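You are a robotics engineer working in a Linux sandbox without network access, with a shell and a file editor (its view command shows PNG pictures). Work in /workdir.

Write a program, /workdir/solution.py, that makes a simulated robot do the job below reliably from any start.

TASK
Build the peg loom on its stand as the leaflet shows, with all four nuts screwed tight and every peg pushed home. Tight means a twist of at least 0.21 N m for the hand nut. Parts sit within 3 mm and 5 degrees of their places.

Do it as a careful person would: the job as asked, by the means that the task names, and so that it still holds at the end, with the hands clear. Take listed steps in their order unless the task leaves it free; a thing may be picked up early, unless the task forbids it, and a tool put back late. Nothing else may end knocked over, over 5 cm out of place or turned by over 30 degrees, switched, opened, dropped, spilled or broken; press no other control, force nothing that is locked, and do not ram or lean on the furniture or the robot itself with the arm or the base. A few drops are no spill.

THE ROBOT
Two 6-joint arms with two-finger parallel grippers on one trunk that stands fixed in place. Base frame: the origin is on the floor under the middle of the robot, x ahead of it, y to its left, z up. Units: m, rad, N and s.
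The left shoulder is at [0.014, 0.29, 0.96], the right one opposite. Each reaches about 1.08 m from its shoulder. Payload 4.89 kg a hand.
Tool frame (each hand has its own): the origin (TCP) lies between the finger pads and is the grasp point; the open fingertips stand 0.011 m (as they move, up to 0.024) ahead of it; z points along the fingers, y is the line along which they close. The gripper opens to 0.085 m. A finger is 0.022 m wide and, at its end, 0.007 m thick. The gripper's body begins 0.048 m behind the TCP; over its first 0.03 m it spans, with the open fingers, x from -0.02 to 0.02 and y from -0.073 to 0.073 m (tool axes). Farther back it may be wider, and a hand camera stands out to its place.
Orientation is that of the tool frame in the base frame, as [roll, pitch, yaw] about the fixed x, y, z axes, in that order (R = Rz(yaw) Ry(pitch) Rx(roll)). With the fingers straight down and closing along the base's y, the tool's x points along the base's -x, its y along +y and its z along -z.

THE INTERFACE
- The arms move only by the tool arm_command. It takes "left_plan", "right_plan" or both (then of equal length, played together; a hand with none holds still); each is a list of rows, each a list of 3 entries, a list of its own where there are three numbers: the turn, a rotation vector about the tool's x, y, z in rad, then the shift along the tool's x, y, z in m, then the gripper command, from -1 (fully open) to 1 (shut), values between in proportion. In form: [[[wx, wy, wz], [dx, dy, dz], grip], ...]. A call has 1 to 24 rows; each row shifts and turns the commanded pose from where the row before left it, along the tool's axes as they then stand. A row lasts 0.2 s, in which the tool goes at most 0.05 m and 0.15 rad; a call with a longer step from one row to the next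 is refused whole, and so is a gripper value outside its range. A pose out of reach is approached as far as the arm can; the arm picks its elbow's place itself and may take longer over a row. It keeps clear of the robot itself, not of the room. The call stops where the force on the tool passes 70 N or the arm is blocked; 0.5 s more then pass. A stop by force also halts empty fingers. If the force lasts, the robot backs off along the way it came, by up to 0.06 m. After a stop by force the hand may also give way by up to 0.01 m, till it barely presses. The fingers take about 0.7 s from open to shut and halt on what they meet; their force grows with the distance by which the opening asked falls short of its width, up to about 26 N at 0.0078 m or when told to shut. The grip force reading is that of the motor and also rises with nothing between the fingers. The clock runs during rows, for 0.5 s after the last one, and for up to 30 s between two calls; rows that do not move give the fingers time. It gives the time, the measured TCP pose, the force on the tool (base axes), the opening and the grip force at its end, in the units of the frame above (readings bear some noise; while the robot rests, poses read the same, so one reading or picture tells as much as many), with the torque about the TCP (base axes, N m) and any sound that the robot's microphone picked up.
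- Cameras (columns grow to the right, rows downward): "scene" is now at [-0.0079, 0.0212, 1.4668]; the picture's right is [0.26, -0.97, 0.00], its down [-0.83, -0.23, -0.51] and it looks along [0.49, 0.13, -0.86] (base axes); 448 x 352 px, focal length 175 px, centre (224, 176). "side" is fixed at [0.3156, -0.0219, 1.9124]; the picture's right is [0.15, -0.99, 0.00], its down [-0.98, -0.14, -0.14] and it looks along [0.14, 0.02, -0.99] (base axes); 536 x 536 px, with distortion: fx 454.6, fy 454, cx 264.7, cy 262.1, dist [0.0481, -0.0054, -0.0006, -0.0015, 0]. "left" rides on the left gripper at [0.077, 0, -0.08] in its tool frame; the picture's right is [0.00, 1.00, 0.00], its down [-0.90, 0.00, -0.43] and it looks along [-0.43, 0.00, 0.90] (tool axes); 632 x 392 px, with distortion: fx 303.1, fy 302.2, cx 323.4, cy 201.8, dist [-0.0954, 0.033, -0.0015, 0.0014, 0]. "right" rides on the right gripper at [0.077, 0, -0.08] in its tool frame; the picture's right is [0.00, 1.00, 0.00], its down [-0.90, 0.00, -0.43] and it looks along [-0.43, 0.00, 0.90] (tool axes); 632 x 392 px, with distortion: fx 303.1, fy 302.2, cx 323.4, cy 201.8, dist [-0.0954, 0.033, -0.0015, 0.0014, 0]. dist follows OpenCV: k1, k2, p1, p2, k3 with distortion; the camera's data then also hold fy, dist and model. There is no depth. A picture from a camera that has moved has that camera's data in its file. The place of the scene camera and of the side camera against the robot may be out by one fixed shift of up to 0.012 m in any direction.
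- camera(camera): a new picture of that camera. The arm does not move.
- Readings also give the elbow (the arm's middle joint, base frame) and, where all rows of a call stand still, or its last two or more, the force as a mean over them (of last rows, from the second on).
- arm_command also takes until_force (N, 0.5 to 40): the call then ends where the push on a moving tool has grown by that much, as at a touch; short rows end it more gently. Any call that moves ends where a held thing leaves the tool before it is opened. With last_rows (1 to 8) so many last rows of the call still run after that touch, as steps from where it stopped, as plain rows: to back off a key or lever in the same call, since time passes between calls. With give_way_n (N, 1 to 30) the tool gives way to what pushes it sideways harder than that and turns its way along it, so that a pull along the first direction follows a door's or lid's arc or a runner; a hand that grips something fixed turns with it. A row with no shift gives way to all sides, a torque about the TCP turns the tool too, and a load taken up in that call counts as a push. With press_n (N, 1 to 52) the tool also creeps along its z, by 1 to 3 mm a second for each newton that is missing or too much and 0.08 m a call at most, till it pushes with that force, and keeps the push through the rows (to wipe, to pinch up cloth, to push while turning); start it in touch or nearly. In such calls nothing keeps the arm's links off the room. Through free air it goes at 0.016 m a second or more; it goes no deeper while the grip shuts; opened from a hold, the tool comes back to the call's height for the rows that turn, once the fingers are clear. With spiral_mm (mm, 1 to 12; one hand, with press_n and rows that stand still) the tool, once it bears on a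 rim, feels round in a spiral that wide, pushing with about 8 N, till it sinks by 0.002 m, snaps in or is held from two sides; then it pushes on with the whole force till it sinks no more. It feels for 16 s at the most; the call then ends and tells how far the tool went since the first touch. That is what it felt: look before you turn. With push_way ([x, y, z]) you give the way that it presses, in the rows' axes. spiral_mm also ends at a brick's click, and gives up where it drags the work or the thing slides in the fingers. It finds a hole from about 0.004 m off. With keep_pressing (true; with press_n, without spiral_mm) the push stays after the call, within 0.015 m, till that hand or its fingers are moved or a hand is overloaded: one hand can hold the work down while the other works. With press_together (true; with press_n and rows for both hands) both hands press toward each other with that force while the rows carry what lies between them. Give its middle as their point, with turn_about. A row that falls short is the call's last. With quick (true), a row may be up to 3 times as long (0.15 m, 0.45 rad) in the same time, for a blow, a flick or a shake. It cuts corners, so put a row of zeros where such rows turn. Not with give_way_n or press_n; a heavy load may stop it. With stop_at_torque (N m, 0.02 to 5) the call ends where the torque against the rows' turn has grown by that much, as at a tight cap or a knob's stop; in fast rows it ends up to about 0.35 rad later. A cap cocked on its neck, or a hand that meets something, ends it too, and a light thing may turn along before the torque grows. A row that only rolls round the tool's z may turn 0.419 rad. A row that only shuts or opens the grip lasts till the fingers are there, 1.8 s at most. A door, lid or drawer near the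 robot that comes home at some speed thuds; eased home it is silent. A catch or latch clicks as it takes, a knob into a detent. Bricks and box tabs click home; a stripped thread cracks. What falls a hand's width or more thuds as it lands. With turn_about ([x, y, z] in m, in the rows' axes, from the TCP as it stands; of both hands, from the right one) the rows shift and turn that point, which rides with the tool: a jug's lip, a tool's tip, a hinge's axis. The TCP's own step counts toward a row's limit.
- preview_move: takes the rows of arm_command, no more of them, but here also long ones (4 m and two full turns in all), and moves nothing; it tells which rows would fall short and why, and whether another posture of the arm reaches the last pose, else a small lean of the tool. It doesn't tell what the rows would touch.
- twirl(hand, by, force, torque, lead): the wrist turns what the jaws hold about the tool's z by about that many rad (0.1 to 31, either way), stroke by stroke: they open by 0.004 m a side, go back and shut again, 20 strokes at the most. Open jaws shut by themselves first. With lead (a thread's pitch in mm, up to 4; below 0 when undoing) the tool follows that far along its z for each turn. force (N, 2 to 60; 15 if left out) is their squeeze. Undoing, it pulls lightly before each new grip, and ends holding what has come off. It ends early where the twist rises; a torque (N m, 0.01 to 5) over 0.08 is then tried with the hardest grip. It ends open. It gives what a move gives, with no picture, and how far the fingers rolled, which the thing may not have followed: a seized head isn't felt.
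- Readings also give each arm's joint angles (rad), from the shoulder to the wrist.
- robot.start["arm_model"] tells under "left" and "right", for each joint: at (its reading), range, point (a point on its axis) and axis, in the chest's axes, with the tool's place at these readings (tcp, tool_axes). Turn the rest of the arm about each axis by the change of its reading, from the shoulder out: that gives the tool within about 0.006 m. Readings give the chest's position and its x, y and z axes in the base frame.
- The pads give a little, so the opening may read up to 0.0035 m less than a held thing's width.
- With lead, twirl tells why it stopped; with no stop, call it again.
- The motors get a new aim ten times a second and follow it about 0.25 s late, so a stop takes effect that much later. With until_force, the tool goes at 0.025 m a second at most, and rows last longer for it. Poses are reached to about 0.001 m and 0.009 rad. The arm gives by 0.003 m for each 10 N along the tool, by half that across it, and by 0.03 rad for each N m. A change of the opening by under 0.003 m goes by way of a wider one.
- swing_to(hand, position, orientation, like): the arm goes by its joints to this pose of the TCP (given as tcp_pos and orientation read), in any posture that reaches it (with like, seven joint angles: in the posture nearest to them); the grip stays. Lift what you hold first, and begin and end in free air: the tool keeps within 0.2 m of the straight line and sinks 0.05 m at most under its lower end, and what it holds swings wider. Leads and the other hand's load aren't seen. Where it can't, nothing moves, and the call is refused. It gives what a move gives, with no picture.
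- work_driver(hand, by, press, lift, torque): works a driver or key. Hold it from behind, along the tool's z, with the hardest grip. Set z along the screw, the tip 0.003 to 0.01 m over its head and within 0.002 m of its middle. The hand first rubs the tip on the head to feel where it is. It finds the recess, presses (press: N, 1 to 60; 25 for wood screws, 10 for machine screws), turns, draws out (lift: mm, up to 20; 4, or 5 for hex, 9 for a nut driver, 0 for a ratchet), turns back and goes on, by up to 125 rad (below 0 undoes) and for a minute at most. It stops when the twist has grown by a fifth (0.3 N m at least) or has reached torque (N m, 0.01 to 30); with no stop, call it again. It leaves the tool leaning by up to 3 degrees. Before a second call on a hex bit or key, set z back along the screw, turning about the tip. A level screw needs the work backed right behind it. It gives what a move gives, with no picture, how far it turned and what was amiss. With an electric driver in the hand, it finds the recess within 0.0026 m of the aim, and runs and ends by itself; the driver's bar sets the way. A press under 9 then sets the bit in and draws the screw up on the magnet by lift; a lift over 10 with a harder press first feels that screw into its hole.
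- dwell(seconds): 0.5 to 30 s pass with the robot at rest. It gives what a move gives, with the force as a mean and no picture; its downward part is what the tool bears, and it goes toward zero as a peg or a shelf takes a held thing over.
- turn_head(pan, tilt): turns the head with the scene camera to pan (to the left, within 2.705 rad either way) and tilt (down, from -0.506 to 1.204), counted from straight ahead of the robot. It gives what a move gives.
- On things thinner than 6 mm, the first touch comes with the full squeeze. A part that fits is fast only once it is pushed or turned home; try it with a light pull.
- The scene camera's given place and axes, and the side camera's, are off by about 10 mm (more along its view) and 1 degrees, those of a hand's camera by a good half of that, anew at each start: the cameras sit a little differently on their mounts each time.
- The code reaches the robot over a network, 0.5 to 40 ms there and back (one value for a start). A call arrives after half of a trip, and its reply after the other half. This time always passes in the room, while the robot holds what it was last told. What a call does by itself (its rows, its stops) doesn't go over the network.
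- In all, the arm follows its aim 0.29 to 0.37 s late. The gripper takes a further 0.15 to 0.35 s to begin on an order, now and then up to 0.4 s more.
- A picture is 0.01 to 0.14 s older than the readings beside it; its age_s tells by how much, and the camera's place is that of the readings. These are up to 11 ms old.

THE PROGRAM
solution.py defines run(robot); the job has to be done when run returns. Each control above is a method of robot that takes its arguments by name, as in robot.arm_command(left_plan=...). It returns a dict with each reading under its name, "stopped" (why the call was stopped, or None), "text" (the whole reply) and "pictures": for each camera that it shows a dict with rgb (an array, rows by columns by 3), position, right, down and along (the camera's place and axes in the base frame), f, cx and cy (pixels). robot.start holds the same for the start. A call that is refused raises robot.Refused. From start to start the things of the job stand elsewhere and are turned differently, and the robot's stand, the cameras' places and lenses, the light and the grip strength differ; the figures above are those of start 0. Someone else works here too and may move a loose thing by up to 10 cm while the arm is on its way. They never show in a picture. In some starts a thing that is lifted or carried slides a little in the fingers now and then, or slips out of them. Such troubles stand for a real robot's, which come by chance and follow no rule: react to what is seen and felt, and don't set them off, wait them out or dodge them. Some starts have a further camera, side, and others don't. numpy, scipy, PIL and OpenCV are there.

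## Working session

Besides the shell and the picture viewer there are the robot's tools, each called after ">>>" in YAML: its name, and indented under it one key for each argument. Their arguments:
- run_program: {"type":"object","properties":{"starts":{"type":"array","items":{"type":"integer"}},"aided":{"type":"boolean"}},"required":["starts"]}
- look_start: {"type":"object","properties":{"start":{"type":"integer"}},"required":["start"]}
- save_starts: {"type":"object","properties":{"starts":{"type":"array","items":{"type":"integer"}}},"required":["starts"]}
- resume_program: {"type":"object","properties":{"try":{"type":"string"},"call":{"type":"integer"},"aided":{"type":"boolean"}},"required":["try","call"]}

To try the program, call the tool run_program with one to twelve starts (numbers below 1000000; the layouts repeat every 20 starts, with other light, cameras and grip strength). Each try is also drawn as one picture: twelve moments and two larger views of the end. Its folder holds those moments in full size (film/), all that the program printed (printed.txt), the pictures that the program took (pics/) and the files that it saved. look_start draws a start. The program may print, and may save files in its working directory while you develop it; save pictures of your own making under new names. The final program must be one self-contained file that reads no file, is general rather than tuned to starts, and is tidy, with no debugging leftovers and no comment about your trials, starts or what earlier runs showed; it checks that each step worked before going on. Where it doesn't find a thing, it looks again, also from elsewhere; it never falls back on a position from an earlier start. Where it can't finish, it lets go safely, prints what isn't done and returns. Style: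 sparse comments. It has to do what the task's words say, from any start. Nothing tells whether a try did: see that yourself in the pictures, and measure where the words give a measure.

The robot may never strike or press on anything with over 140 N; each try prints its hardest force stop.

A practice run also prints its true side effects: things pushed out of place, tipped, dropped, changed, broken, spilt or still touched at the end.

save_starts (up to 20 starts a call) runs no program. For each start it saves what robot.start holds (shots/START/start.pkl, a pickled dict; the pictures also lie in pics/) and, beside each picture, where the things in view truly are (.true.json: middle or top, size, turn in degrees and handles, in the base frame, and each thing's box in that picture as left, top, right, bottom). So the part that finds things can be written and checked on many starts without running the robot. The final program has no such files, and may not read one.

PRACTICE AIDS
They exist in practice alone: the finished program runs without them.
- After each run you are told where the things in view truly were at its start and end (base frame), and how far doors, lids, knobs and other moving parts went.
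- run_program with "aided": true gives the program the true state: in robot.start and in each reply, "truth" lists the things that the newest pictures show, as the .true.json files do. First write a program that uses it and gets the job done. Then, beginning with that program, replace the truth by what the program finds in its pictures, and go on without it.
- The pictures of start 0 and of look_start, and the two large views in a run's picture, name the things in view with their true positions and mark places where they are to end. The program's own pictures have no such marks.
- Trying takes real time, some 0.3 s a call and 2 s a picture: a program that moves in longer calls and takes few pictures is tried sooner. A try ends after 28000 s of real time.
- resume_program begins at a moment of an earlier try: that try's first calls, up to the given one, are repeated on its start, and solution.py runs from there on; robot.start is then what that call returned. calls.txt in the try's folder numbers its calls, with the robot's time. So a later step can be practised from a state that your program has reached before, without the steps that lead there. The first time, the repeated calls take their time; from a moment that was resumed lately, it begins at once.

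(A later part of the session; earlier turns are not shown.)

```bash
cd /workdir && cat src/a_geom.py src/aa_shapes.py src/b_view.py
```

```text
"""Builds the peg loom: rails, bars, nuts, lease rods, then the pegs of the far and of the near bar."""
import itertools
import re

import cv2
import numpy as np
from scipy import ndimage
from scipy.optimize import least_squares
from scipy.spatial import cKDTree
from scipy.spatial.transform import Rotation

X, Y, Z = np.eye(3)
norm = np.linalg.norm


class Trouble(Exception):
    """A step did not work and may be tried again."""


def turn(v):
    return cv2.Rodrigues(np.asarray(v, float))[0]


def rotvec(R):
    return Rotation.from_matrix(R).as_rotvec()


def wrap(a, period=2 * np.pi):
    return (a + period / 2) % period - period / 2


def heading(v):
    return np.arctan2(v[1], v[0])


def swing(a, b):
    """The rotation vector of the least turn from direction a to b."""
    axis = np.cross(a, b)
    return axis / max(norm(axis), 1e-12) * np.arctan2(norm(axis), a @ b)


def pose(p, R=np.eye(3)):
    T = np.eye(4)
    T[:3, :3], T[:3, 3] = R, p
    return T


def inverse(T):
    return pose(-T[:3, :3].T @ T[:3, 3], T[:3, :3].T)


def apply(T, points):
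    return np.asarray(points, float) @ T[:3, :3].T + T[:3, 3]


def shifted(T, d):
    return pose(T[:3, 3] + d, T[:3, :3])


def backed(T, distance):
    return shifted(T, -distance * T[:3, 2])


def spun(T, angle):
    return pose(T[:3, 3], turn(angle * Z) @ T[:3, :3])


def tool(yaw, pitch=0.0):
    """Fingers down, the camera behind the direction yaw; a positive pitch makes it look down more steeply."""
    return turn(yaw * Z) @ turn((np.pi + pitch) * Y)



def ramp(value, low, high):
    return np.clip((value - low) / (high - low), 0, 1)


class Solid:
    """A convex piece: its corners, points all over it, and the outlines that a camera sees on it."""

    def __init__(self, corners, cloud):
        self.corners, self.cloud, self.outlines = corners, cloud, []

    def show(self, points, contrast, facing=None, mark=False):
        self.outlines.append((np.array(points, float), np.array(contrast, float), facing, mark))
        return self

    def moved(self, T):
        solid = Solid(apply(T, self.corners), apply(T, self.cloud))
        for points, contrast, facing, mark in self.outlines:
            solid.show(apply(T, points), contrast, None if facing is None else T[:3, :3] @ facing, mark)
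        return solid


def grid(*axes):
    return np.array(list(itertools.product(*axes)), float)


def circle(r, z, x=0.0, y=0.0):
    a = np.linspace(0, 2 * np.pi, 48, endpoint=False)
    return np.c_[x + r * np.cos(a), y + r * np.sin(a), np.full(48, z)]


def box(x, y, z, spacing=0.008):
    cloud = grid(*(np.linspace(low, high, int(np.ceil((high - low) / spacing)) + 1) for low, high in (x, y, z)))
    return Solid(grid(x, y, z), cloud[((cloud == cloud.min(0)) | (cloud == cloud.max(0))).any(1)])


def lathe(*profile):
    corners = np.concatenate([circle(r, z) for z, r in profile])
    levels = np.linspace(profile[0][0], profile[-1][0], int((profile[-1][0] - profile[0][0]) / 0.007) + 2)
    return Solid(corners, np.concatenate([circle(np.interp(z, *zip(*profile)), z)[::4] for z in levels]))


def span(half, middle=0.0):
    return middle - half, middle + half


class Shape:
    """rests lists the ways in which it can lie, as a turn and the height of its origin; the first is upright."""

    def __init__(self, name, colour, solids, rests=((0 * X, 0.0),)):
        self.name, self.colour, self.solids = name, colour, solids
        self.rests = [pose(z * Z, turn(v)) for v, z in rests]
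        self.cloud = np.concatenate([solid.cloud for solid in solids])
        self.half = np.abs(self.cloud).max(0)
        self.long = bool(self.half[0] > 0.1)


DARK, TAN = (0, -1, 0), (1, -0.5, -0.5)
STUDS = grid((0.082, -0.082), (0.1, -0.1))
PEG_HOLES = 0.031 * np.arange(-2, 3)


def make_stand():
    solids = [box(span(0.025), span(0.085), (0, 0.0165)).show(grid(span(0.025), span(0.085), [0.0165]), (1, -0.7, 0), Z)]
    for y in (0.1, -0.1):
        solids.append(box(span(0.105), span(0.0175, y), (0, 0.02)).show(grid(span(0.105), span(0.0175, y), [0.02]), (1, -0.7, 0), Z))
    solids += [lathe((0.02, 0.004), (0.065, 0.004)).moved(pose([x, y, 0])) for x, y in STUDS]
    return Shape('stand', 'warm', solids)


def make_beam(name, colour, contrast, length, width, stud, notches=(), blind=()):
    x, y, z = span(length / 2), span(width / 2), span(0.009)
    solid = box(x, y, z)
    for side in (1, -1):
        solid.show(grid(x, [side * y[1]], z), contrast, side * Y).show(grid(x, y, [side * z[1]]), contrast, side * Z)
        for at in (stud, -stud):
            solid.show(circle(0.0044, side * z[1], at), DARK, side * Z, True)
        for at in notches:
            solid.show(grid(span(0.0063, at), [side * y[1]], (0.001, 0.009)), DARK, side * Y, True)
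    for at in notches:
        solid.show(grid(span(0.0063, at), y, [z[1]]), (0, 0, -1), Z, True)
    for at in blind:
        solid.show(circle(0.004, z[1], at), DARK, Z, True)
    rests = [(0 * X, 0.009), (np.pi / 2 * X, y[1]), (-np.pi / 2 * X, y[1]), (np.pi * X, 0.009)]
    return Shape(name, colour, [solid], rests)


def make_nut():
    solid = lathe((-0.009, 0.016), (0.009, 0.016))
    solid.show(grid(span(0.0142), [0], span(0.009)), (0, 0, 1), Y)
    lobes = 0.0143 + 0.0016 * np.cos(np.arange(48) * np.pi / 4)
    for side in (1, -1):
        solid.show(circle(lobes, side * 0.009), (0, 0, 1), side * Z).show(circle(0.005, side * 0.009), (0, -0.5, -0.5), side * Z, True)
    return Shape('nut', 'pale', [solid], [(0 * X, 0.009), (np.pi / 2 * X, 0.0135)])


def make_peg():
    profiles = (((-0.0195, 0.003), (-0.0185, 0.0039), (-0.0065, 0.0039)), ((-0.0065, 0.0065), (-0.0035, 0.0065), (0.0005, 0.005)),
                ((0.0005, 0.005), (0.0065, 0.0065), (0.0165, 0.0065), (0.0195, 0.0047)))
    solids = [solid.show(solid.corners, TAN) for solid in (lathe(*profile) for profile in profiles)]
    return Shape('peg', 'warm', solids, [(0 * X, 0.0195), (np.pi / 2 * Y, 0.0065), (np.pi * Y, 0.0195)])


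def make_rod():
    solid = lathe((-0.12, 0.006), (0.12, 0.006))
    return Shape('rod', 'warm', [solid.show(solid.corners, TAN).moved(pose(0 * X, turn(np.pi / 2 * Y)))], [(0 * X, 0.014)])


def make_stud():
    solid = lathe((0.056, 0.004), (0.064, 0.004), (0.065, 0.0032))
    return Shape('stud', 'pale', [solid.show(solid.corners, (0, -0.8, 1))])


def make_block():
    solid = box(span(0.105), span(0.04), (0, 0.018)).show(grid(span(0.105), span(0.04), [0.018]), (-0.5, 0, 1), Z)
    for x, y in grid(0.044 * np.arange(-2, 3), span(0.023)):
        solid.show(circle(0.0043, 0.018, x, y), DARK, Z, True)
    return Shape('block', 'teal', [solid])


def make_leaflet():
    """Its origin is the middle of the lower edge; x points to the back."""
    strips = [box((0, 0), span(0.213), (z, z + 0.052), 0.011).moved(pose(0 * X, turn(0.45 * Y))) for z in np.arange(6) * 0.052]
    return Shape('leaflet', 'pale', strips)


STAND, STUD, BLOCK, LEAFLET = make_stand(), make_stud(), make_block(), make_leaflet()
NUT, PEG, ROD = make_nut(), make_peg(), make_rod()
RAIL = make_beam('rail', 'pale', (1, 0, 0), 0.21, 0.026, 0.082, notches=(0.026, -0.026))
BAR = make_beam('bar', 'green', (0, 1, -0.6), 0.236, 0.028, 0.1, blind=PEG_HOLES)
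RACK = Shape('rack', 'warm', [box(span(0.07), span(0.009), (0, 0.006))] + [box(span(0.007, x), span(0.035), (0, 0.02)) for x in (0.072, -0.072)])


def hand_boxes(opening):
    """The gripper with its camera and wrist, as lower and upper corners in the tool frame."""
    y = opening / 2
    tip = np.sqrt(0.0575 ** 2 - (y - 0.0057) ** 2) - 0.033
    finger = [(0.011, y, y + 0.0105, tip - 0.015, tip), (0.011, y, y + 0.0145, tip - 0.0375, tip - 0.015),
              (0.015, y, y + 0.031, tip - 0.052, tip - 0.0375), (0.02, y, min(y + 0.043, 0.073), tip - 0.075, tip - 0.052)]
    boxes = [((-x, side * y0, z0), (x, side * y1, z1)) for x, y0, y1, z0, z1 in finger for side in (1, -1)]
    boxes += [((-0.02, -0.07, -0.095), (0.02, 0.07, -0.048)), ((-0.04, -0.04, -0.14), (0.04, 0.04, -0.068)),
              ((0.03, -0.028, -0.125), (0.102, 0.028, -0.064)), ((-0.06, -0.06, -0.36), (0.06, 0.06, -0.14))]
    return np.sort(boxes, axis=1)


class Thing:
    def __init__(self, shape, T):
        self.shape, self.T, self.seat = shape, T, None

    @property
    def upright(self):
        return self.shape is ROD or (abs(self.T[2, 2]) if self.shape is NUT else self.T[2, 2]) > 0.9

    @property
    def p(self):
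        return self.T[:3, 3]

    @property
    def cloud(self):
        return apply(self.T, self.shape.cloud)


KIT = {RAIL: 2, BAR: 2, ROD: 2, NUT: 4, PEG: 10}
ENTRY = {RAIL: 0.045, BAR: 0.027, NUT: 0.009, ROD: 0.009, PEG: 0.013}
PUSH = {RAIL: 8, BAR: 8, NUT: 4, ROD: 6, PEG: 8}
NUT_SEAT, PITCH, TORQUE = 0.065, 0.00125, 0.33
ACROSS = turn(np.pi / 2 * Z)
STEPS = ([(RAIL, pose([0, y, 0.029])) for y in (0.1, -0.1)] + [(BAR, pose([x, 0, 0.047], ACROSS)) for x in (0.082, -0.082)]
         + [(NUT, pose([x, y, NUT_SEAT])) for x, y in STUDS] + [(ROD, pose([x, 0, 0.035], ACROSS)) for x in (0.026, -0.026)]
         + [(PEG, pose([x, y, 0.0625])) for x in (0.082, -0.082) for y in PEG_HOLES])

HIGH, WRIST_STEP = 1.15, 0.009
CAMERA, GAZE = np.array([0.077, 0, -0.08]), np.array([-0.43, 0, 0.903])
VANTAGES = ((0, 0.3, 0, 1.1), (1.3, 0.1, 0.05, 1), (-1.3, 0.1, -0.05, 1), (-1.3, 0.35, 0.08, 0.9), (0, -0.2, -0.08, 0.9), (0, 0.1, 0.07, 0.7),
            (1.3, 0.35, -0.08, 0.9), (0.6, 0, 0, 1.2), (-0.6, 0, 0, 1.2), (0, -0.3, 0.08, 1.1), (2.4, 0.5, 0, 1), (-2.4, 0.5, 0, 1))


COLOURS = {
    'table': lambda red, blue, light: ramp(np.hypot(red, blue), 0.09, 0.05),
    'warm': lambda red, blue, light: ramp(red, 0.05, 0.11) * ramp(red - blue, -0.08, -0.02),
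    'pale': lambda red, blue, light: ramp(red, 0.04, 0.09) * ramp(light * np.exp(-red), 0.65, 0.95),
    'green': lambda red, blue, light: ramp(blue, -0.05, -0.11) * ramp(red, 0.08, 0.02),
    'teal': lambda red, blue, light: ramp(red - blue, -0.15, -0.3),
}

class View:
    """One picture of a hand camera, freed of distortion, with the hand's pose when it was taken."""

    def __init__(self, picture, arm):
        self.arm, self.hand, self.width = arm, arm.T, arm.width
        u, _, vt = np.linalg.svd(np.array([picture[k] for k in ('right', 'down', 'along')]).T)
        self.given = pose(picture['position'], u @ vt)
        self.K = np.array([[picture['f'], 0, picture['cx']], [0, picture.get('fy', picture['f']), picture['cy']], [0, 0, 1]])
        rgb = np.ascontiguousarray(picture['rgb'])
        self.size = rgb.shape[1::-1]
        maps = cv2.initUndistortRectifyMap(self.K, np.array(picture.get('dist', np.zeros(5)), float), None, self.K, self.size, cv2.CV_32FC1)
        self.rgb = cv2.remap(rgb.astype(np.float32), *maps, cv2.INTER_CUBIC, borderMode=cv2.BORDER_REPLICATE).clip(0, 255)
        self.remount(arm.mount)
        self.blank_fingers()
        self.balance()

    def blank_fingers(self):
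        self.blind = np.full(self.size[::-1], 9, np.float32)
        self.blind[3:-3, 3:-3] = 0
        for low, high in hand_boxes(self.width)[:8]:
            self.paint(self.blind, apply(self.hand, grid(*zip(low, high))), 9, 5 if self.arm.mount.any() else 25)

    def balance(self):
        """Refers the colours to that of the table close by."""
        soft = cv2.GaussianBlur(self.rgb, (0, 0), 0.8) + 6
        hue = np.log(soft[..., ::2] / soft[..., 1:2])
        usable = (self.blind == 0) & (soft[..., 1] > 40)
        for width in (0.06, 0.04, 0.025):
            weight = np.exp(-0.5 * ((hue[::4, ::4] - self.arm.tone) ** 2).sum(2) / width ** 2) * usable[::4, ::4]
            if weight.mean() > 0.05:
                self.arm.tone = (hue[::4, ::4] * weight[..., None]).sum((0, 1)) / weight.sum()
        table = np.float32(usable & (norm(hue - self.arm.tone, axis=2) < 0.05))[::4, ::4]
        level = np.median(soft[::4, ::4, 1][table > 0]) if table.any() else 128
        mean = np.float32(level * np.exp([self.arm.tone[0], 0, self.arm.tone[1]]))
        blur = lambda image: cv2.GaussianBlur(image, (0, 0), 7)
        local = (blur(soft[::4, ::4] * table[..., None]) + 0.02 * mean) / (blur(table)[..., None] + 0.02)
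        self.plain = soft / mean
        self.relative = soft / cv2.resize(local, self.size)
        self.masks = {}

    def mask(self, colour):
        """How much each pixel looks like a colour, from 0 to 1."""
        if colour not in self.masks:
            light = self.relative[..., 1]
            red, blue = np.log(self.relative[..., 0] / light), np.log(self.relative[..., 2] / light)
            self.masks[colour] = np.float32(COLOURS[colour](red, blue, light))
        return self.masks[colour]

    def paint(self, image, corners, value, rim):
        corners = corners[(corners - self.p) @ self.T[:3, 2] > 0.004]
        if len(corners):
            hull = cv2.convexHull(self.project(corners).round().clip(-20000, 20000).astype(np.int32))
            cv2.fillConvexPoly(image, hull, value)
            cv2.polylines(image, [hull], True, value, rim)

    def cover(self, things, image=None):
        """For each pixel, the top of the highest known solid on or next to it."""
        layer = np.zeros_like(self.blind)
        for corners in sorted((apply(t.T, s.corners) for t in things for s in t.shape.solids), key=lambda c: c[:, 2].max()):
            self.paint(layer, corners, corners[:, 2].max(), 4)
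        return np.maximum(layer, self.blind if image is None else image)

    def remount(self, mount):
        self.T = self.given @ pose(mount[:3], turn(mount[3:]))
        self.p = self.T[:3, 3]
        self.P = self.K @ inverse(self.T)[:3]

    def project(self, points):
        h = (np.reshape(points, (-1, 3)) @ self.P[:, :3].T + self.P[:, 3]).reshape(np.shape(points))
        return h[..., :2] / np.maximum(h[..., 2:], 1e-3)

    def shows(self, thing):
        return np.mean(self.sample(self.blind, self.project(thing.cloud[::7]), 9) == 0)

    def onto(self, uv, z):
        """Where the rays of these pixels meet the height z."""
        uv = np.asarray(uv, float)
        rays = np.concatenate([uv, np.ones(uv.shape[:-1] + (1,))], -1) @ np.linalg.inv(self.P[:, :3]).T
        return self.p + rays * (z - self.p[2]) / np.minimum(rays[..., 2:], -1e-3)

    @staticmethod
    def sample(image, uv, outside=0):
        flat = uv.reshape(-1, uv.shape[-2], 2).astype(np.float32)
        return cv2.remap(image, flat, None, cv2.INTER_LINEAR, borderValue=outside).reshape(uv.shape[:-1] + image.shape[2:])
```

```bash
cd /workdir && cat src/bb_fit.py
```

```text
FLAT, UPRIGHT, FREE = np.eye(6)[[0, 1, 5]], np.eye(6)[[0, 1, 2, 5]], np.eye(6)


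def nudged(T, twist):
    return pose(T[:3, 3] + twist[:3], turn(twist[3:]) @ T[:3, :3])


def outline(view, points, flat):
    """Evenly spaced points on the picture outline of a face or a convex solid, with the outward normals."""
    uv = view.project(points)
    ring = np.argsort(heading((uv - uv.mean(0)).T)) if flat else cv2.convexHull(uv.astype(np.float32), returnPoints=False)[:, 0]
    ring = np.r_[ring, ring[0]]
    sides = np.diff(uv[ring], axis=0)
    lengths = norm(sides, axis=1) + 1e-9
    ends = np.cumsum(lengths)
    count = int(np.clip(ends[-1] / 3, 14, 200))
    at = (np.arange(count) + 0.5) / count * ends[-1]
    i = np.searchsorted(ends, at)
    share = ((ends[i] - at) / lengths[i])[:, None]
    return points[ring[i]] * share + points[ring[i + 1]] * (1 - share), (sides[i] / lengths[i, None])[:, ::-1] * (1, -1)


class Edges:
    """The visible outlines of a thing in one view, matched to the edges of the picture within reach (m)."""

    def __init__(self, view, thing, cover, reach):
        self.view, self.bore = view, thing.shape is NUT
        pieces = [(np.zeros((0, 3)), np.zeros((0, 2)), np.zeros((0, 5)))]
        for solid in thing.shape.solids:
            top = apply(thing.T, solid.corners)[:, 2].max()
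            for points, contrast, facing, mark in solid.outlines:
                points = apply(thing.T, points)
                if facing is not None:
                    facing, sight = thing.T[:3, :3] @ facing, view.p - points.mean(0)
                    if facing @ sight < 0.25 * norm(sight) or not (facing[2] > 0.6 or mark and len(points) > 4):
                        continue
                if ((points - view.p) @ view.T[:3, 2]).min() > 0.02:
                    points, normals = outline(view, points, facing is not None)
                    pieces.append((points, normals, np.tile([*contrast, top, mark], (len(points), 1))))
        points, normals, extra = map(np.concatenate, zip(*pieces))
        uv = view.project(points)
        if len(points):
            seen = view.sample(view.cover([thing], cover), uv, 9) < extra[:, 3] + 0.002
            on_edge = (np.abs(apply(inverse(thing.T), points)) > thing.shape.half - 1e-5).sum(1) > 1
            seen &= ~(on_edge & (extra[:, 4] > 0))
            points, normals, extra, uv = points[seen], normals[seen], extra[seen], uv[seen]
        self.points, self.normals, self.mark = apply(inverse(thing.T), points), normals, extra[:, 4] > 0
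        self.found, self.weight, self.hit = uv, np.zeros(len(uv)), np.zeros(len(uv), bool)
        if len(points):
            self.match(uv, extra[:, :3], view.K[0, 0] / norm(points - view.p, axis=1).mean(), reach)

    def match(self, uv, contrast, scale, reach):
        reach = int(np.clip(reach * scale, 2, 24) + 0.5)
        along = np.arange(-reach - 1, reach + 1.1, 0.5)
        line = uv[:, None] + self.normals[:, None] * along[:, None]
        rgb = self.view.sample(self.view.plain, line)
        signal = np.einsum('ntc,nc->nt', rgb, contrast)
        fall = (signal[:, :-4] - signal[:, 4:]) / (rgb[:, 2:-2].mean(2) + 0.5)
        inside = np.where(self.mark[:, None], 1, 1 - self.view.sample(self.view.mask('table'), line[:, 2:-2] - 2 * self.normals[:, None]))
        rows, offsets = np.arange(len(uv)), along[2:-2]
        best = np.argmax(fall * inside * np.exp(-0.5 * (offsets / reach) ** 2), axis=1)
        for _ in range(2):
            best = best.clip(1, len(offsets) - 2)
            slope = signal[:, :-4] - signal[:, 4:]
            before, peak, after = (slope[rows, best + k] for k in (-1, 0, 1))
            offset = offsets[best] + np.clip(0.25 * (after - before) / np.maximum(2 * peak - before - after, 1e-6), -0.5, 0.5)
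            best = best + (after > peak) - (before > peak)
        best = best.clip(0, len(offsets) - 1)
        self.weight = ramp(fall[rows, best], 0.025, 0.07) * inside[rows, best]
        if self.bore and self.mark.any():
            # The brass ring may look light or dark, so only the bore's middle counts, not its size.
            circle = np.c_[self.normals, np.ones(len(uv))][self.mark]
            offset[self.mark] -= np.clip(np.linalg.lstsq(circle, offset[self.mark], rcond=None)[0][2], -0.0012 * scale, 0.0012 * scale)
        self.found = uv + self.normals * offset[:, None]
        self.hit = (self.weight > 0.3) & (np.abs(offset) < 0.7 + 0.0004 * scale)

    def offsets(self, T):
        return ((self.view.project(apply(T, self.points)) - self.found) * self.normals).sum(1)

    def misfit(self, T):
        return self.offsets(T) * self.weight * (1 + self.mark)


class Fit:
    """Moves a thing along the given freedoms until its outlines lie on the edges of the views."""

    def __init__(self, thing, views, others, freedoms=FLAT, reach=0.005):
        self.shape, self.T = thing.shape, thing.T
        covers = [view.cover(others) for view in views]
        for width in [w for w in (0.012, 0.008, 0.005, 0.003, 0.002, 0.0015) if w <= reach] if len(freedoms) else []:
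            edges, start = [Edges(view, self, cover, width) for view, cover in zip(views, covers)], self.T
            scale = freedoms / np.repeat([1000, 1000 * norm(self.shape.half)], 3)
            misfit = lambda x: np.concatenate([e.misfit(nudged(start, x @ scale)) for e in edges] + [0.1 * x])
            step = least_squares(misfit, np.zeros(len(scale)), loss='soft_l1' if width > 0.003 else 'cauchy', f_scale=0.6, xtol=1e-3, ftol=1e-4).x
            self.T = nudged(start, step @ scale)
        self.edges = [Edges(view, self, cover, 0.002) for view, cover in zip(views, covers)]
        hit, mark = (np.concatenate([getattr(e, name) for e in self.edges]) for name in ('hit', 'mark'))
        self.count = len(hit)
        self.quality = hit[~mark].sum() / ((~mark).sum() + 5)
        self.marks = (hit[mark].sum() + 2) / (mark.sum() + 4)
        self.score = (hit - 0.5) @ (1 + 2 * mark) / (len(hit) + 20)
        self.p = self.T[:3, 3]
        self.good = self.quality > (0.55 if self.shape.long else 0.4) and self.marks > 0.35

    def weakest(self):
        """The share of matching edges for the shift or turn on the table that has the least of them."""
        moves = [nudged(self.T, twist) for twist in FLAT / np.repeat([1000, 1000 * norm(self.shape.half)], 3)]
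        J = np.concatenate([np.array([e.offsets(T) - e.offsets(self.T) for T in moves]).T for e in self.edges])
        hit = np.concatenate([e.hit for e in self.edges])
        return np.linalg.eigvals(np.linalg.solve(J.T @ J + 10 * np.eye(3), J[hit].T @ J[hit])).real.min()


def best_fit(thing, views, others, freedoms=FLAT, reach=0.005):
    """As Fit, but also tries a nut's other lobes and a lying peg's other end."""
    upright = abs(thing.T[2, 2]) > 0.5
    angles = (0, np.pi / 6) if thing.shape is NUT and upright else (0, np.pi) if thing.shape is PEG and not upright else (0,)
    return max((Fit(Thing(thing.shape, spun(thing.T, a)), views, others, freedoms, reach) for a in angles), key=lambda fit: fit.score)


class Map:
    """What the views show at one height, on a square grid around a centre."""

    def __init__(self, views, centre, half, pitch, z, others=(), floor=0.0):
        steps = np.arange(-int(half / pitch), int(half / pitch) + 1) * pitch
        self.points = np.stack([*np.meshgrid(centre[0] + steps, centre[1] + steps), np.full((len(steps),) * 2, z)], -1).astype(np.float32)
        self.views, self.uv = views, [view.project(self.points).astype(np.float32) for view in views]
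        self.valid = np.array([view.sample(view.cover(others), uv, 9) < floor + 0.003 for view, uv in zip(views, self.uv)])
        self.seen = self.valid.any(0)

    def layers(self, colour):
        return np.array([view.sample(view.mask(colour), uv) for view, uv in zip(self.views, self.uv)]) * self.valid

    def mean(self, colour):
        return (self.layers(colour).sum(0) / np.maximum(self.valid.sum(0), 1)).astype(np.float32)


def template(shape, T, pitch):
    """The shape's foot and a ring around it, as two kernels."""
    n = int((norm(shape.half[:2] if T[2, 2] > 0.9 else shape.half) + 0.014) / pitch) + 1
    foot, whole = np.zeros((2, 2 * n + 1, 2 * n + 1), np.uint8)
    for solid in shape.solids:
        cloud = apply(T, solid.cloud)
        for image, points in ((foot, cloud[cloud[:, 2] < 0.05]), (whole, cloud)):
            if len(points):
                cv2.fillConvexPoly(image, cv2.convexHull(((points[:, :2] / pitch + n) * 16).astype(np.int32)), 1, shift=4)
    away = lambda image: cv2.distanceTransform(1 - image, cv2.DIST_L2, 3) * pitch
    foot = cv2.erode(foot, np.ones((3, 3))) if min(shape.half[:2]) > 3 * pitch else foot
    ring = (away(foot) < 0.008 + 2 * pitch) & (away(whole) > 0.002)
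    return np.float32(foot / foot.sum()), np.float32(ring / ring.sum())


def candidates(shape, rest, views, others, table, centre, radius, least=0.35, most=16):
    """Poses on the table at which the shape, in one way of resting, matches the colours."""
    extent = np.abs(apply(rest, shape.cloud)).max(0)
    pitch = 0.004 if min(shape.half[:2]) > 0.01 and shape is not NUT else 0.002 if shape is PEG else 0.003
    level = 0 if shape is LEAFLET else max(rest[2, 3], 0.006 if rest[2, 3] else 0.01)
    area = Map(views, centre, radius + max(extent[:2]), pitch, table + level, others, table)
    bare = np.maximum(area.layers('table'), area.layers('teal') * (shape is not BLOCK)).max(0)
    inside, outside = (area.mean(shape.colour) * (1 - bare) - 0.5) * area.seen, (bare - 0.5) * area.seen
    period = 2 * np.pi if shape is LEAFLET else np.pi
    yaws = [0.0] if shape in (NUT, PEG) and abs(rest[2, 2]) > 0.9 else np.arange(0, period, min(2 * pitch / max(extent[:2]), 0.26))
    best, angle = np.full(bare.shape, -1.0), np.zeros(bare.shape)
    for yaw in yaws:
        foot, ring = template(shape, pose(0 * X, turn(yaw * Z)) @ rest, pitch)
        score = sum(cv2.filter2D(np.float32(image), -1, kernel, borderType=cv2.BORDER_CONSTANT) for image, kernel in ((inside, foot), (outside, ring)))
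        angle[score > best] = yaw
        best = np.maximum(best, score)
    peaks = np.argwhere((best > least) & (best == ndimage.maximum_filter(best, 2 * int(0.012 / pitch) + 1)))
    peaks = sorted(map(tuple, peaks), key=lambda i: -best[i])[:most]
    return [(best[i], pose([*area.points[i][:2], table], turn(angle[i] * Z)) @ rest) for i in peaks]


def calibrate(arm, views, things, landmarks, table):
    """Finds how the camera sits on the hand, with the landmarks' poses; gives the table's height and the misfit."""
    for reach in (0.012, 0.005, 0.002):
        matches = []
        for view, (i, thing) in itertools.product(views, enumerate(landmarks)):
            if view.shows(thing) > 0.4:
                fit = Fit(thing, [view], [t for t in things if t is not thing], UPRIGHT if reach > 0.005 else FLAT, reach)
                if fit.quality > 0.55 and fit.count > 60:
                    matches.append((i, fit.edges[0]))
        if len({id(edges.view) for _, edges in matches}) < 4:
            raise Trouble(f'the {arm.side} camera saw too little to be calibrated')

        def unpack(x):
            for view in views:
                view.remount(x[:6])
            return [nudged(thing.T, twist @ FLAT + x[6] * np.eye(6)[2]) for thing, twist in zip(landmarks, x[7:].reshape(-1, 3))]

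        def misfit(x):
            poses = unpack(x)
            return np.concatenate([edges.misfit(poses[i]) for i, edges in matches] + [30 * x])

        start = np.r_[arm.mount, np.zeros(1 + 3 * len(landmarks))]
        result = least_squares(misfit, start, loss='soft_l1' if reach > 0.005 else 'cauchy', f_scale=0.6, x_scale='jac', ftol=1e-4)
        for thing, T in zip(landmarks, unpack(result.x)):
            thing.T = T
        arm.mount, table = result.x[:6], table + result.x[6]
        for view in views:
            view.blank_fingers()
    return table, np.median(np.abs(result.fun))


def find(shape, views, others, table, centre, radius, most):
    """Verified poses of a shape on the table, the best first."""
    fits = []
    for rest in shape.rests:
        for _, T in candidates(shape, rest, views, others, table, centre, radius, most=most):
            thing = Thing(shape, T)
            near = sorted((v for v in views if v.shows(thing) > 0.5), key=lambda v: norm(v.p - thing.p))[:5]
            if near and shape is ROD:
                thing.T = Fit(thing, near, others, UPRIGHT).T
                thing.T[2, 3] = table + (0.018 if thing.p[2] > table + 0.012 else 0.006)
            if near:
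                fits.append(best_fit(thing, near, others))
    kept = []
    for fit in sorted(fits, key=lambda f: -f.score):
        if fit.good and all(not overlap(fit, other) for other in kept):
            kept.append(fit)
    return kept


def overlap(a, b):
    inside = np.abs(apply(inverse(a.T) @ b.T, b.shape.cloud)) < a.shape.half + 0.001
    return inside.all(1).mean() > 0.1
```

```bash
cd /workdir && cat src/c_arm.py src/d_bench.py
```

```text
class Arm:
    def __init__(self, robot, side):
        self.robot, self.side = robot, side
        model = robot.start['arm_model'][side]
        self.joints = [i for i, axis in enumerate(model['axis']) if any(axis)]
        self.home, self.limits, points, axes = (np.array(model[k])[self.joints] for k in ('at', 'range', 'point', 'axis'))
        chest = pose(robot.start['chest position'], np.array(robot.start['chest axes']).T)
        self.points = apply(chest, points)
        self.axes = axes / norm(axes, axis=1)[:, None] @ chest[:3, :3].T
        self.tip = chest @ pose(model['tcp'], np.array(model['tool_axes']).T)
        # The last joint is counted so that it grows as the hand rolls about its z.
        self.signs = np.r_[np.ones(5), np.sign(self.axes[5] @ self.tip[:3, 2])]
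        self.axes, self.home, self.limits = self.axes * self.signs[:, None], self.home * self.signs, np.sort(self.limits * self.signs[:, None])
        self.park = pose(self.points[0] * (1, 1, 0) + (0.3, np.sign(self.points[0, 1]) * 0.18, HIGH), tool(0))
        self.mount, self.tone = np.zeros(6), np.array([-0.12, -0.13])
        self.order = -1.0
        self.load, self.hold = None, np.eye(4)
        self.read(robot.start)

    def read(self, reply):
        get = lambda key: np.array(reply[f'{self.side}_{key}'], float)
        self.T = pose(get('tcp_pos'), Rotation.from_euler('xyz', get('orientation')).as_matrix())
        self.p, self.R = self.T[:3, 3], self.T[:3, :3]
        self.q = get('joint angles')[self.joints] * self.signs
        self.width, self.force, self.torque = float(get('width')), get('contact_force'), get('ft_torque')
        self.stopped = reply['stopped']
        if self.load:
            self.load.T = self.T @ self.hold

    def look(self):
        return View(self.robot.camera(camera=self.side)['pictures'][self.side], self)

    def distance(self, p):
        return norm((p - self.points[0])[:2])

    def chain(self, q):
        """The tool's pose and each joint's point and axis."""
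        R, t, points, axes = np.eye(3), np.zeros(3), [], []
        for point, axis, angle in zip(self.points, self.axes, q - self.home):
            points.append(R @ point + t)
            axes.append(R @ axis)
            R = R @ turn(axis * angle)
            t = points[-1] - R @ point
        return pose(t, R) @ self.tip, np.array(points), np.array(axes)

    def guess(self, T):
        q = self.home.copy()
        pan = wrap(heading(T[:3, 3] - self.points[0]) - heading(self.tip[:3, 3] - self.points[0]))
        level = turn(swing(T[:3, 2], -Z)) @ T[:3, 1]
        q[0] += pan * self.axes[0, 2]
        q[5] = wrap(q[5] + (heading(level) - heading(self.tip[:3, 1]) - pan) * self.axes[5, 2])
        return q

    def solve(self, T):
        """Joint angles for a pose with the elbow up and some margin to every limit, or None."""
        q = self.guess(T)
        for _ in range(25):
            now, points, axes = self.chain(q)
            error = np.r_[T[:3, 3] - now[:3, 3], rotvec(T[:3, :3] @ now[:3, :3].T)]
            if norm(error) < 5e-4:
                q[5] = wrap(q[5])
                inside = np.all(q > self.limits[:, 0] + 0.05) and np.all(q < self.limits[:, 1] - 0.05)
                return q if inside and 0.4 < q[4] < np.pi - 0.4 else None
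            J = np.c_[np.cross(axes, now[:3, 3] - points), axes].T
            step = np.linalg.solve(J.T @ J + 1e-5 * np.eye(6), J.T @ error)
            q += step * min(1, 0.5 / np.abs(step).max())
            q[2] = np.clip(q[2], 0.22, self.limits[2, 1] - 0.06)
        return None

    def reaches(self, *poses):
        """Whether the arm can go through these poses; near its body the robot itself is asked."""
        angles = [self.solve(T) for T in poses]
        if any(q is None for q in angles) or np.ptp([q[5] for q in angles]) > 2:
            return False
        if all(T[0, 3] > 0.4 and T[2, 2] < -0.9 for T in poses):
            return True
        high = [shifted(T, max(1.05 - T[2, 3], 0) * Z) for T in (self.T, poses[0])]
        way = self.line(*high, self.twist_to(angles[0]))
        way = high[:1] + way[::-len(way) // 6][::-1] + list(poses)
        short = self.robot.preview_move(**{self.side + '_plan': self.rows(way)}).get(self.side + ' hand would fall short')
        return all(int(row) <= len(way) - len(poses) for row in re.findall(r'\d+', (short or '').split('(')[0]))

    def line(self, A, B, twist=None, step=0.04):
        """Poses from A to B; twist picks the way round about the tool's axis."""
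        lean = swing(A[:3, 2], B[:3, 2])
        roll = heading((turn(lean) @ A[:3, :3]).T @ B[:3, 0])
        if twist is not None:
            roll = twist + wrap(roll - twist)
        way = B[:3, 3] - A[:3, 3]
        n = int(max(norm(way) / step, np.hypot(norm(lean), roll) / 0.14)) + 1
        return [pose(A[:3, 3] + way * t, turn(lean * t) @ A[:3, :3] @ turn(roll * t * Z)) for t in np.arange(1, n + 1) / n]

    def twist_to(self, q):
        """The roll about the tool's axis that keeps the wrist within its range on the way to q."""
        return -(q - self.q)[[0, 5]] @ np.sign(self.axes[[0, 5], 2])

    def rows(self, poses):
        steps = [inverse(A) @ B for A, B in zip([self.T] + poses, poses)]
        return [[rotvec(S[:3, :3]).tolist(), S[:3, 3].tolist(), self.order] for S in steps]

    def still(self, count):
        return [[[0, 0, 0], [0, 0, 0], self.order]] * count

    def play(self, rows, **options):
        """Plays rows; False if they ended at the touch or twist asked for."""
        for i in range(0, len(rows), 24):
            self.read(self.robot.arm_command(**{self.side + '_plan': rows[i:i + 24]}, **options))
            if self.stopped and not (options and 'asked' in self.stopped or 'spiral_mm' in options and not re.search('limit|left the', self.stopped)):
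                raise Trouble(self.stopped)
            if self.stopped:
                return False
        return True

    def steady(self, T):
        """The nearest pose that the wrist can hold: it turns in steps about each of the tool's axes."""
        error = rotvec(self.R.T @ T[:3, :3])
        return pose(T[:3, 3], self.R @ turn(WRIST_STEP * np.round(error / WRIST_STEP) * (np.abs(error) > 0.56 * WRIST_STEP)))

    def step(self, T, step=0.02, **options):
        return self.play(self.rows(self.line(self.T, self.steady(T), step=step)) + self.still(3), **options)

    def settle(self, T, tolerance, tries=10):
        """Corrects the pose in free air until the point between the fingertips is within tolerance."""
        for i in range(tries + 1):
            near = self.steady(T)
            error = apply(T, 0.025 * Z) - apply(pose(self.p, near[:3, :3]), 0.025 * Z)
            if i == tries or norm(error * (1, 1, 0.3)) < tolerance + 0.00005 * i and np.allclose(near[:3, :3], self.R):
                break
            self.step(pose(self.p + error, T[:3, :3]))
        if norm(error) > tolerance + 0.003:
            raise Trouble(f'the {self.side} hand does not get there')

    def advance(self, T, way, force, step=0.004):
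        """Goes to T along way, or until it meets something with that force; gives the distance left."""
        for _ in range(6):
            left = (T[:3, 3] - self.p) @ way
            if left < 0.0006 or not self.step(shifted(T, -max(left - 0.015, 0) * way), step, until_force=force):
                break
        return (T[:3, 3] - self.p) @ way

    def press(self, force, rows=8, **options):
        """Pushes down until the hand bears with that force and sinks no more."""
        for _ in range(8):
            before = self.p[2]
            self.play(self.still(rows), press_n=force, push_way=(-self.R[2]).tolist(), **options)
            if options or before - self.p[2] < 0.004 and self.force[2] > 0.6 * force:
                return

    def relax(self, free):
        """Gives way until the hand bears no more than it did in free air."""
        for _ in range(3):
            push = self.R.T @ (self.force - free)
            if norm(push) < 2.5:
                return
            self.play([[[0, 0, 0], (push * (0.00012, 0.00012, 0.00027)).clip(-0.008, 0.008).tolist(), self.order]] + self.still(3))

    def set_opening(self, width):
        self.order = float(np.clip(1 - 2 * width / 0.085, -1, 1))

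    def grip(self, width):
        self.set_opening(width)
        self.play(self.still(3))


def gaps(T, boxes, cloud):
    """How far each point of the cloud is from the nearest of the boxes at pose T."""
    points = apply(inverse(T), cloud).astype(np.float32)
    middle, half = np.float32(boxes.mean(1)), np.float32(np.diff(boxes, axis=1)[:, 0] / 2)
    each = [np.abs(points[None, :, k] - middle[:, k, None]) - half[:, k, None] for k in range(3)]
    return np.maximum(np.maximum(each[0], each[1]), each[2]).min(0)


def lowest(T, boxes):
    return T[2, 3] + (boxes * T[2, :3]).min(1).sum(1).min()


class Bench:
    """What is known of the table and the things on it."""

    def __init__(self, views):
        centre = np.mean([view.onto(view.K[:2, 2], HIGH - 0.4) for view in views], axis=0)
        self.table = min(np.arange(HIGH - 0.6, HIGH - 0.25, 0.01), key=lambda z: self.discord(views, centre, z))
        self.stand, self.fixtures, self.loose, self.built = None, [], [], []
        self.clutter, self.border = np.zeros((0, 3)), None
        for shape, count, least in ((STAND, 1, 0.55), (BLOCK, 1, 0.55), (BAR, 2, 0.5), (RAIL, 2, 0.55)):
            for _, T in candidates(shape, shape.rests[0], views, self.things, self.table, centre, 0.58, least):
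                thing = Thing(shape, T)
                same = [other for other in self.things if other.shape is shape]
                if len(same) == count or any(norm(other.p - thing.p) < 0.025 for other in same):
                    continue
                if shape is STAND:
                    self.stand = thing
                else:
                    (self.loose if shape in KIT else self.fixtures).append(thing)
            if self.stand is None:
                raise Trouble('the stand is not in sight')
        self.find_leaflets(views)

    def find_leaflets(self, views):
        """Takes every pale upright sheet that faces the stand for a leaflet; the foot of a wall may count too."""
        self.fixtures, sheets = [thing for thing in self.fixtures if thing.shape is not LEAFLET], []
        for _, T in candidates(LEAFLET, np.eye(4), views, self.things, self.table, self.stand.p, 0.4, 0.5, 40):
            if apply(inverse(T), self.stand.p)[0] < -0.1 and all(norm(sheet.p - T[:3, 3]) > 0.15 for sheet in sheets):
                sheets.append(Thing(LEAFLET, T))
        self.fixtures += sheets[:4]

    @staticmethod
    def discord(views, centre, z):
        area = Map(views, centre, 0.45, 0.008, z)
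        mean, several = area.mean('table'), area.valid.sum(0) > 1
        return ((area.layers('table') - mean) ** 2 * area.valid).sum(0)[several].sum() / (mean * area.valid.sum(0))[several].sum()

    @property
    def things(self):
        return [self.stand] * (self.stand is not None) + self.fixtures + self.built + self.loose

    def others(self, *things):
        return [thing for thing in self.things if thing not in things]

    def cloud(self, *without):
        return np.concatenate([thing.cloud for thing in self.others(*without)])

    def missing(self, shape):
        return KIT[shape] - sum(thing.shape is shape for thing in self.built + self.loose)

    def calibrate(self, arm, views):
        landmarks = [thing for thing in self.things if thing.shape in (STAND, BLOCK, BAR, RAIL)]
        table, misfit = calibrate(arm, views, self.things, landmarks, self.table)
        for thing in self.others(*landmarks):
            thing.T = shifted(thing.T, (table - self.table) * Z)
        self.table = table
        return misfit

    def chart(self, views):
        """Notes the table's border and where things of no known shape stand on it."""
        area = Map(views, self.stand.p, 0.7, 0.006, self.table + 0.005, self.things, self.table)
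        bare = area.layers('table').max(0) > 0.5
        labels = ndimage.label(ndimage.binary_opening(bare, iterations=2) | ~area.seen & (ndimage.distance_transform_edt(~bare) < 6))[0]
        top = bare & (labels == np.bincount(labels[bare & (labels > 0)]).argmax())
        self.border = cv2.convexHull(area.points[top][:, :2].copy())
        inside = cv2.fillConvexPoly(np.zeros(bare.shape, np.uint8), cv2.convexHull(np.argwhere(top)[:, ::-1].astype(np.int32)), 1)
        strange = ndimage.binary_opening(ndimage.binary_erosion(inside, iterations=3) & area.seen & ~bare, np.ones((6, 6)))
        self.clutter = np.concatenate([area.points[::2, ::2][strange[::2, ::2]] + z * Z for z in (0.04, 0.11)])

    def measure_loom(self, views, reach=0.005):
        """Fits the stand with all that is built on it as one body."""
        solids = STAND.solids + [s.moved(t.seat) for t in self.built for s in t.shape.solids if t.shape is not NUT]
        others = self.others(self.stand, *(t for t in self.built if t.shape is not NUT))
        loom, fits = Shape('loom', 'warm', solids), []
        for shift in grid((0, 0.01, -0.01), (0, 0.01, -0.01), [0]):
            fits.append(Fit(Thing(loom, self.stand.T @ pose(shift)), views, others, FLAT, reach))
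            if fits[-1].weakest() > 0.4:
                break
        fit = max(fits, key=Fit.weakest)
        self.note('loom w%.2f' % fit.weakest(), fit, np.r_[(fit.p - self.stand.p)[:2], wrap(heading(fit.T[:3, 0]) - heading(self.stand.T[:3, 0]))])
        if fit.quality < 0.55 or fit.weakest() < 0.25:
            return False
        self.place_stand(fit.T)
        return True

    def place_stand(self, T):
        self.stand.T = T
        for thing in self.built:
            thing.T = T @ thing.seat

    def update(self, views, centre, radius):
        """Checks the things in view and searches for the parts that are not accounted for."""
        sight = lambda thing: sorted((v for v in views if v.shows(thing) > 0.6), key=lambda v: norm(v.p - thing.p))[:4]
        if sight(self.stand) and not self.measure_loom(sight(self.stand), reach=0.008):
            old, others = self.stand.T, self.others(self.stand, *self.built)
            for _, T in candidates(STAND, STAND.rests[0], views, others, self.table, self.stand.p, 0.15, 0.1, 4):
                self.place_stand(T if T[:3, 0] @ old[:3, 0] > 0 else spun(T, np.pi))
                if self.measure_loom(sight(self.stand) or views, reach=0.012):
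                    break
                self.place_stand(old)
        for thing in self.loose[:]:
            if sight(thing):
                fit = best_fit(thing, sight(thing), self.others(thing))
                if fit.good:
                    thing.T = fit.T
                elif fit.count > 20:
                    self.loose.remove(thing)
        for shape in KIT:
            if self.missing(shape) > 0:
                others = [thing for thing in self.things if thing.shape is not RACK or shape is not ROD]
                fits = find(shape, views, others, self.table, centre, radius, 2 * self.missing(shape) + 4)
                fits = [fit for fit in fits if not any(overlap(thing, fit) for thing in self.loose + self.built)]
                for fit in fits[:self.missing(shape)]:
                    self.loose.append(Thing(shape, fit.T))
                    self.clutter = self.clutter[cKDTree(self.loose[-1].cloud[:, :2]).query(self.clutter[:, :2])[0] > 0.02]
            rods = [thing for thing in self.loose if thing.shape is ROD and thing.p[2] > self.table + 0.012]
            if len(rods) == 2:
                rack = Thing(RACK, pose([*(rods[0].p + rods[1].p)[:2] / 2, self.table], rods[0].T[:3, :3]))
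                self.fixtures = [thing for thing in self.fixtures if thing.shape is not RACK] + [rack]

    def spots(self, part, turns):
        """Free places on the table for a part in one of these orientations, each with a penalty."""
        taken = cKDTree(np.r_[self.cloud(part), self.clutter][:, :2])
        cells = grid(*[np.arange(-0.4, 0.41, 0.025)] * 2) + self.stand.p[:2]
        options = []
        for R in turns:
            body = part.shape.cloud @ R.T
            probes = body[::len(body) // 12, :2]
            room = taken.query(cells[:, None] + probes)[0].min(1)
            for cell, gap in zip(cells[room > 0.025], room[room > 0.025]):
                inside = min(cv2.pointPolygonTest(self.border, tuple(cell + end), True) for end in probes[[0, -1]])
                penalty = 100 * max(0.07 - min(gap, inside), 0) + 8 * norm(cell - part.p[:2])
                if inside > 0.035:
                    options.append((penalty, pose([*cell, self.table - body[:, 2].min()], R)))
        return sorted(options, key=lambda option: option[0])
```

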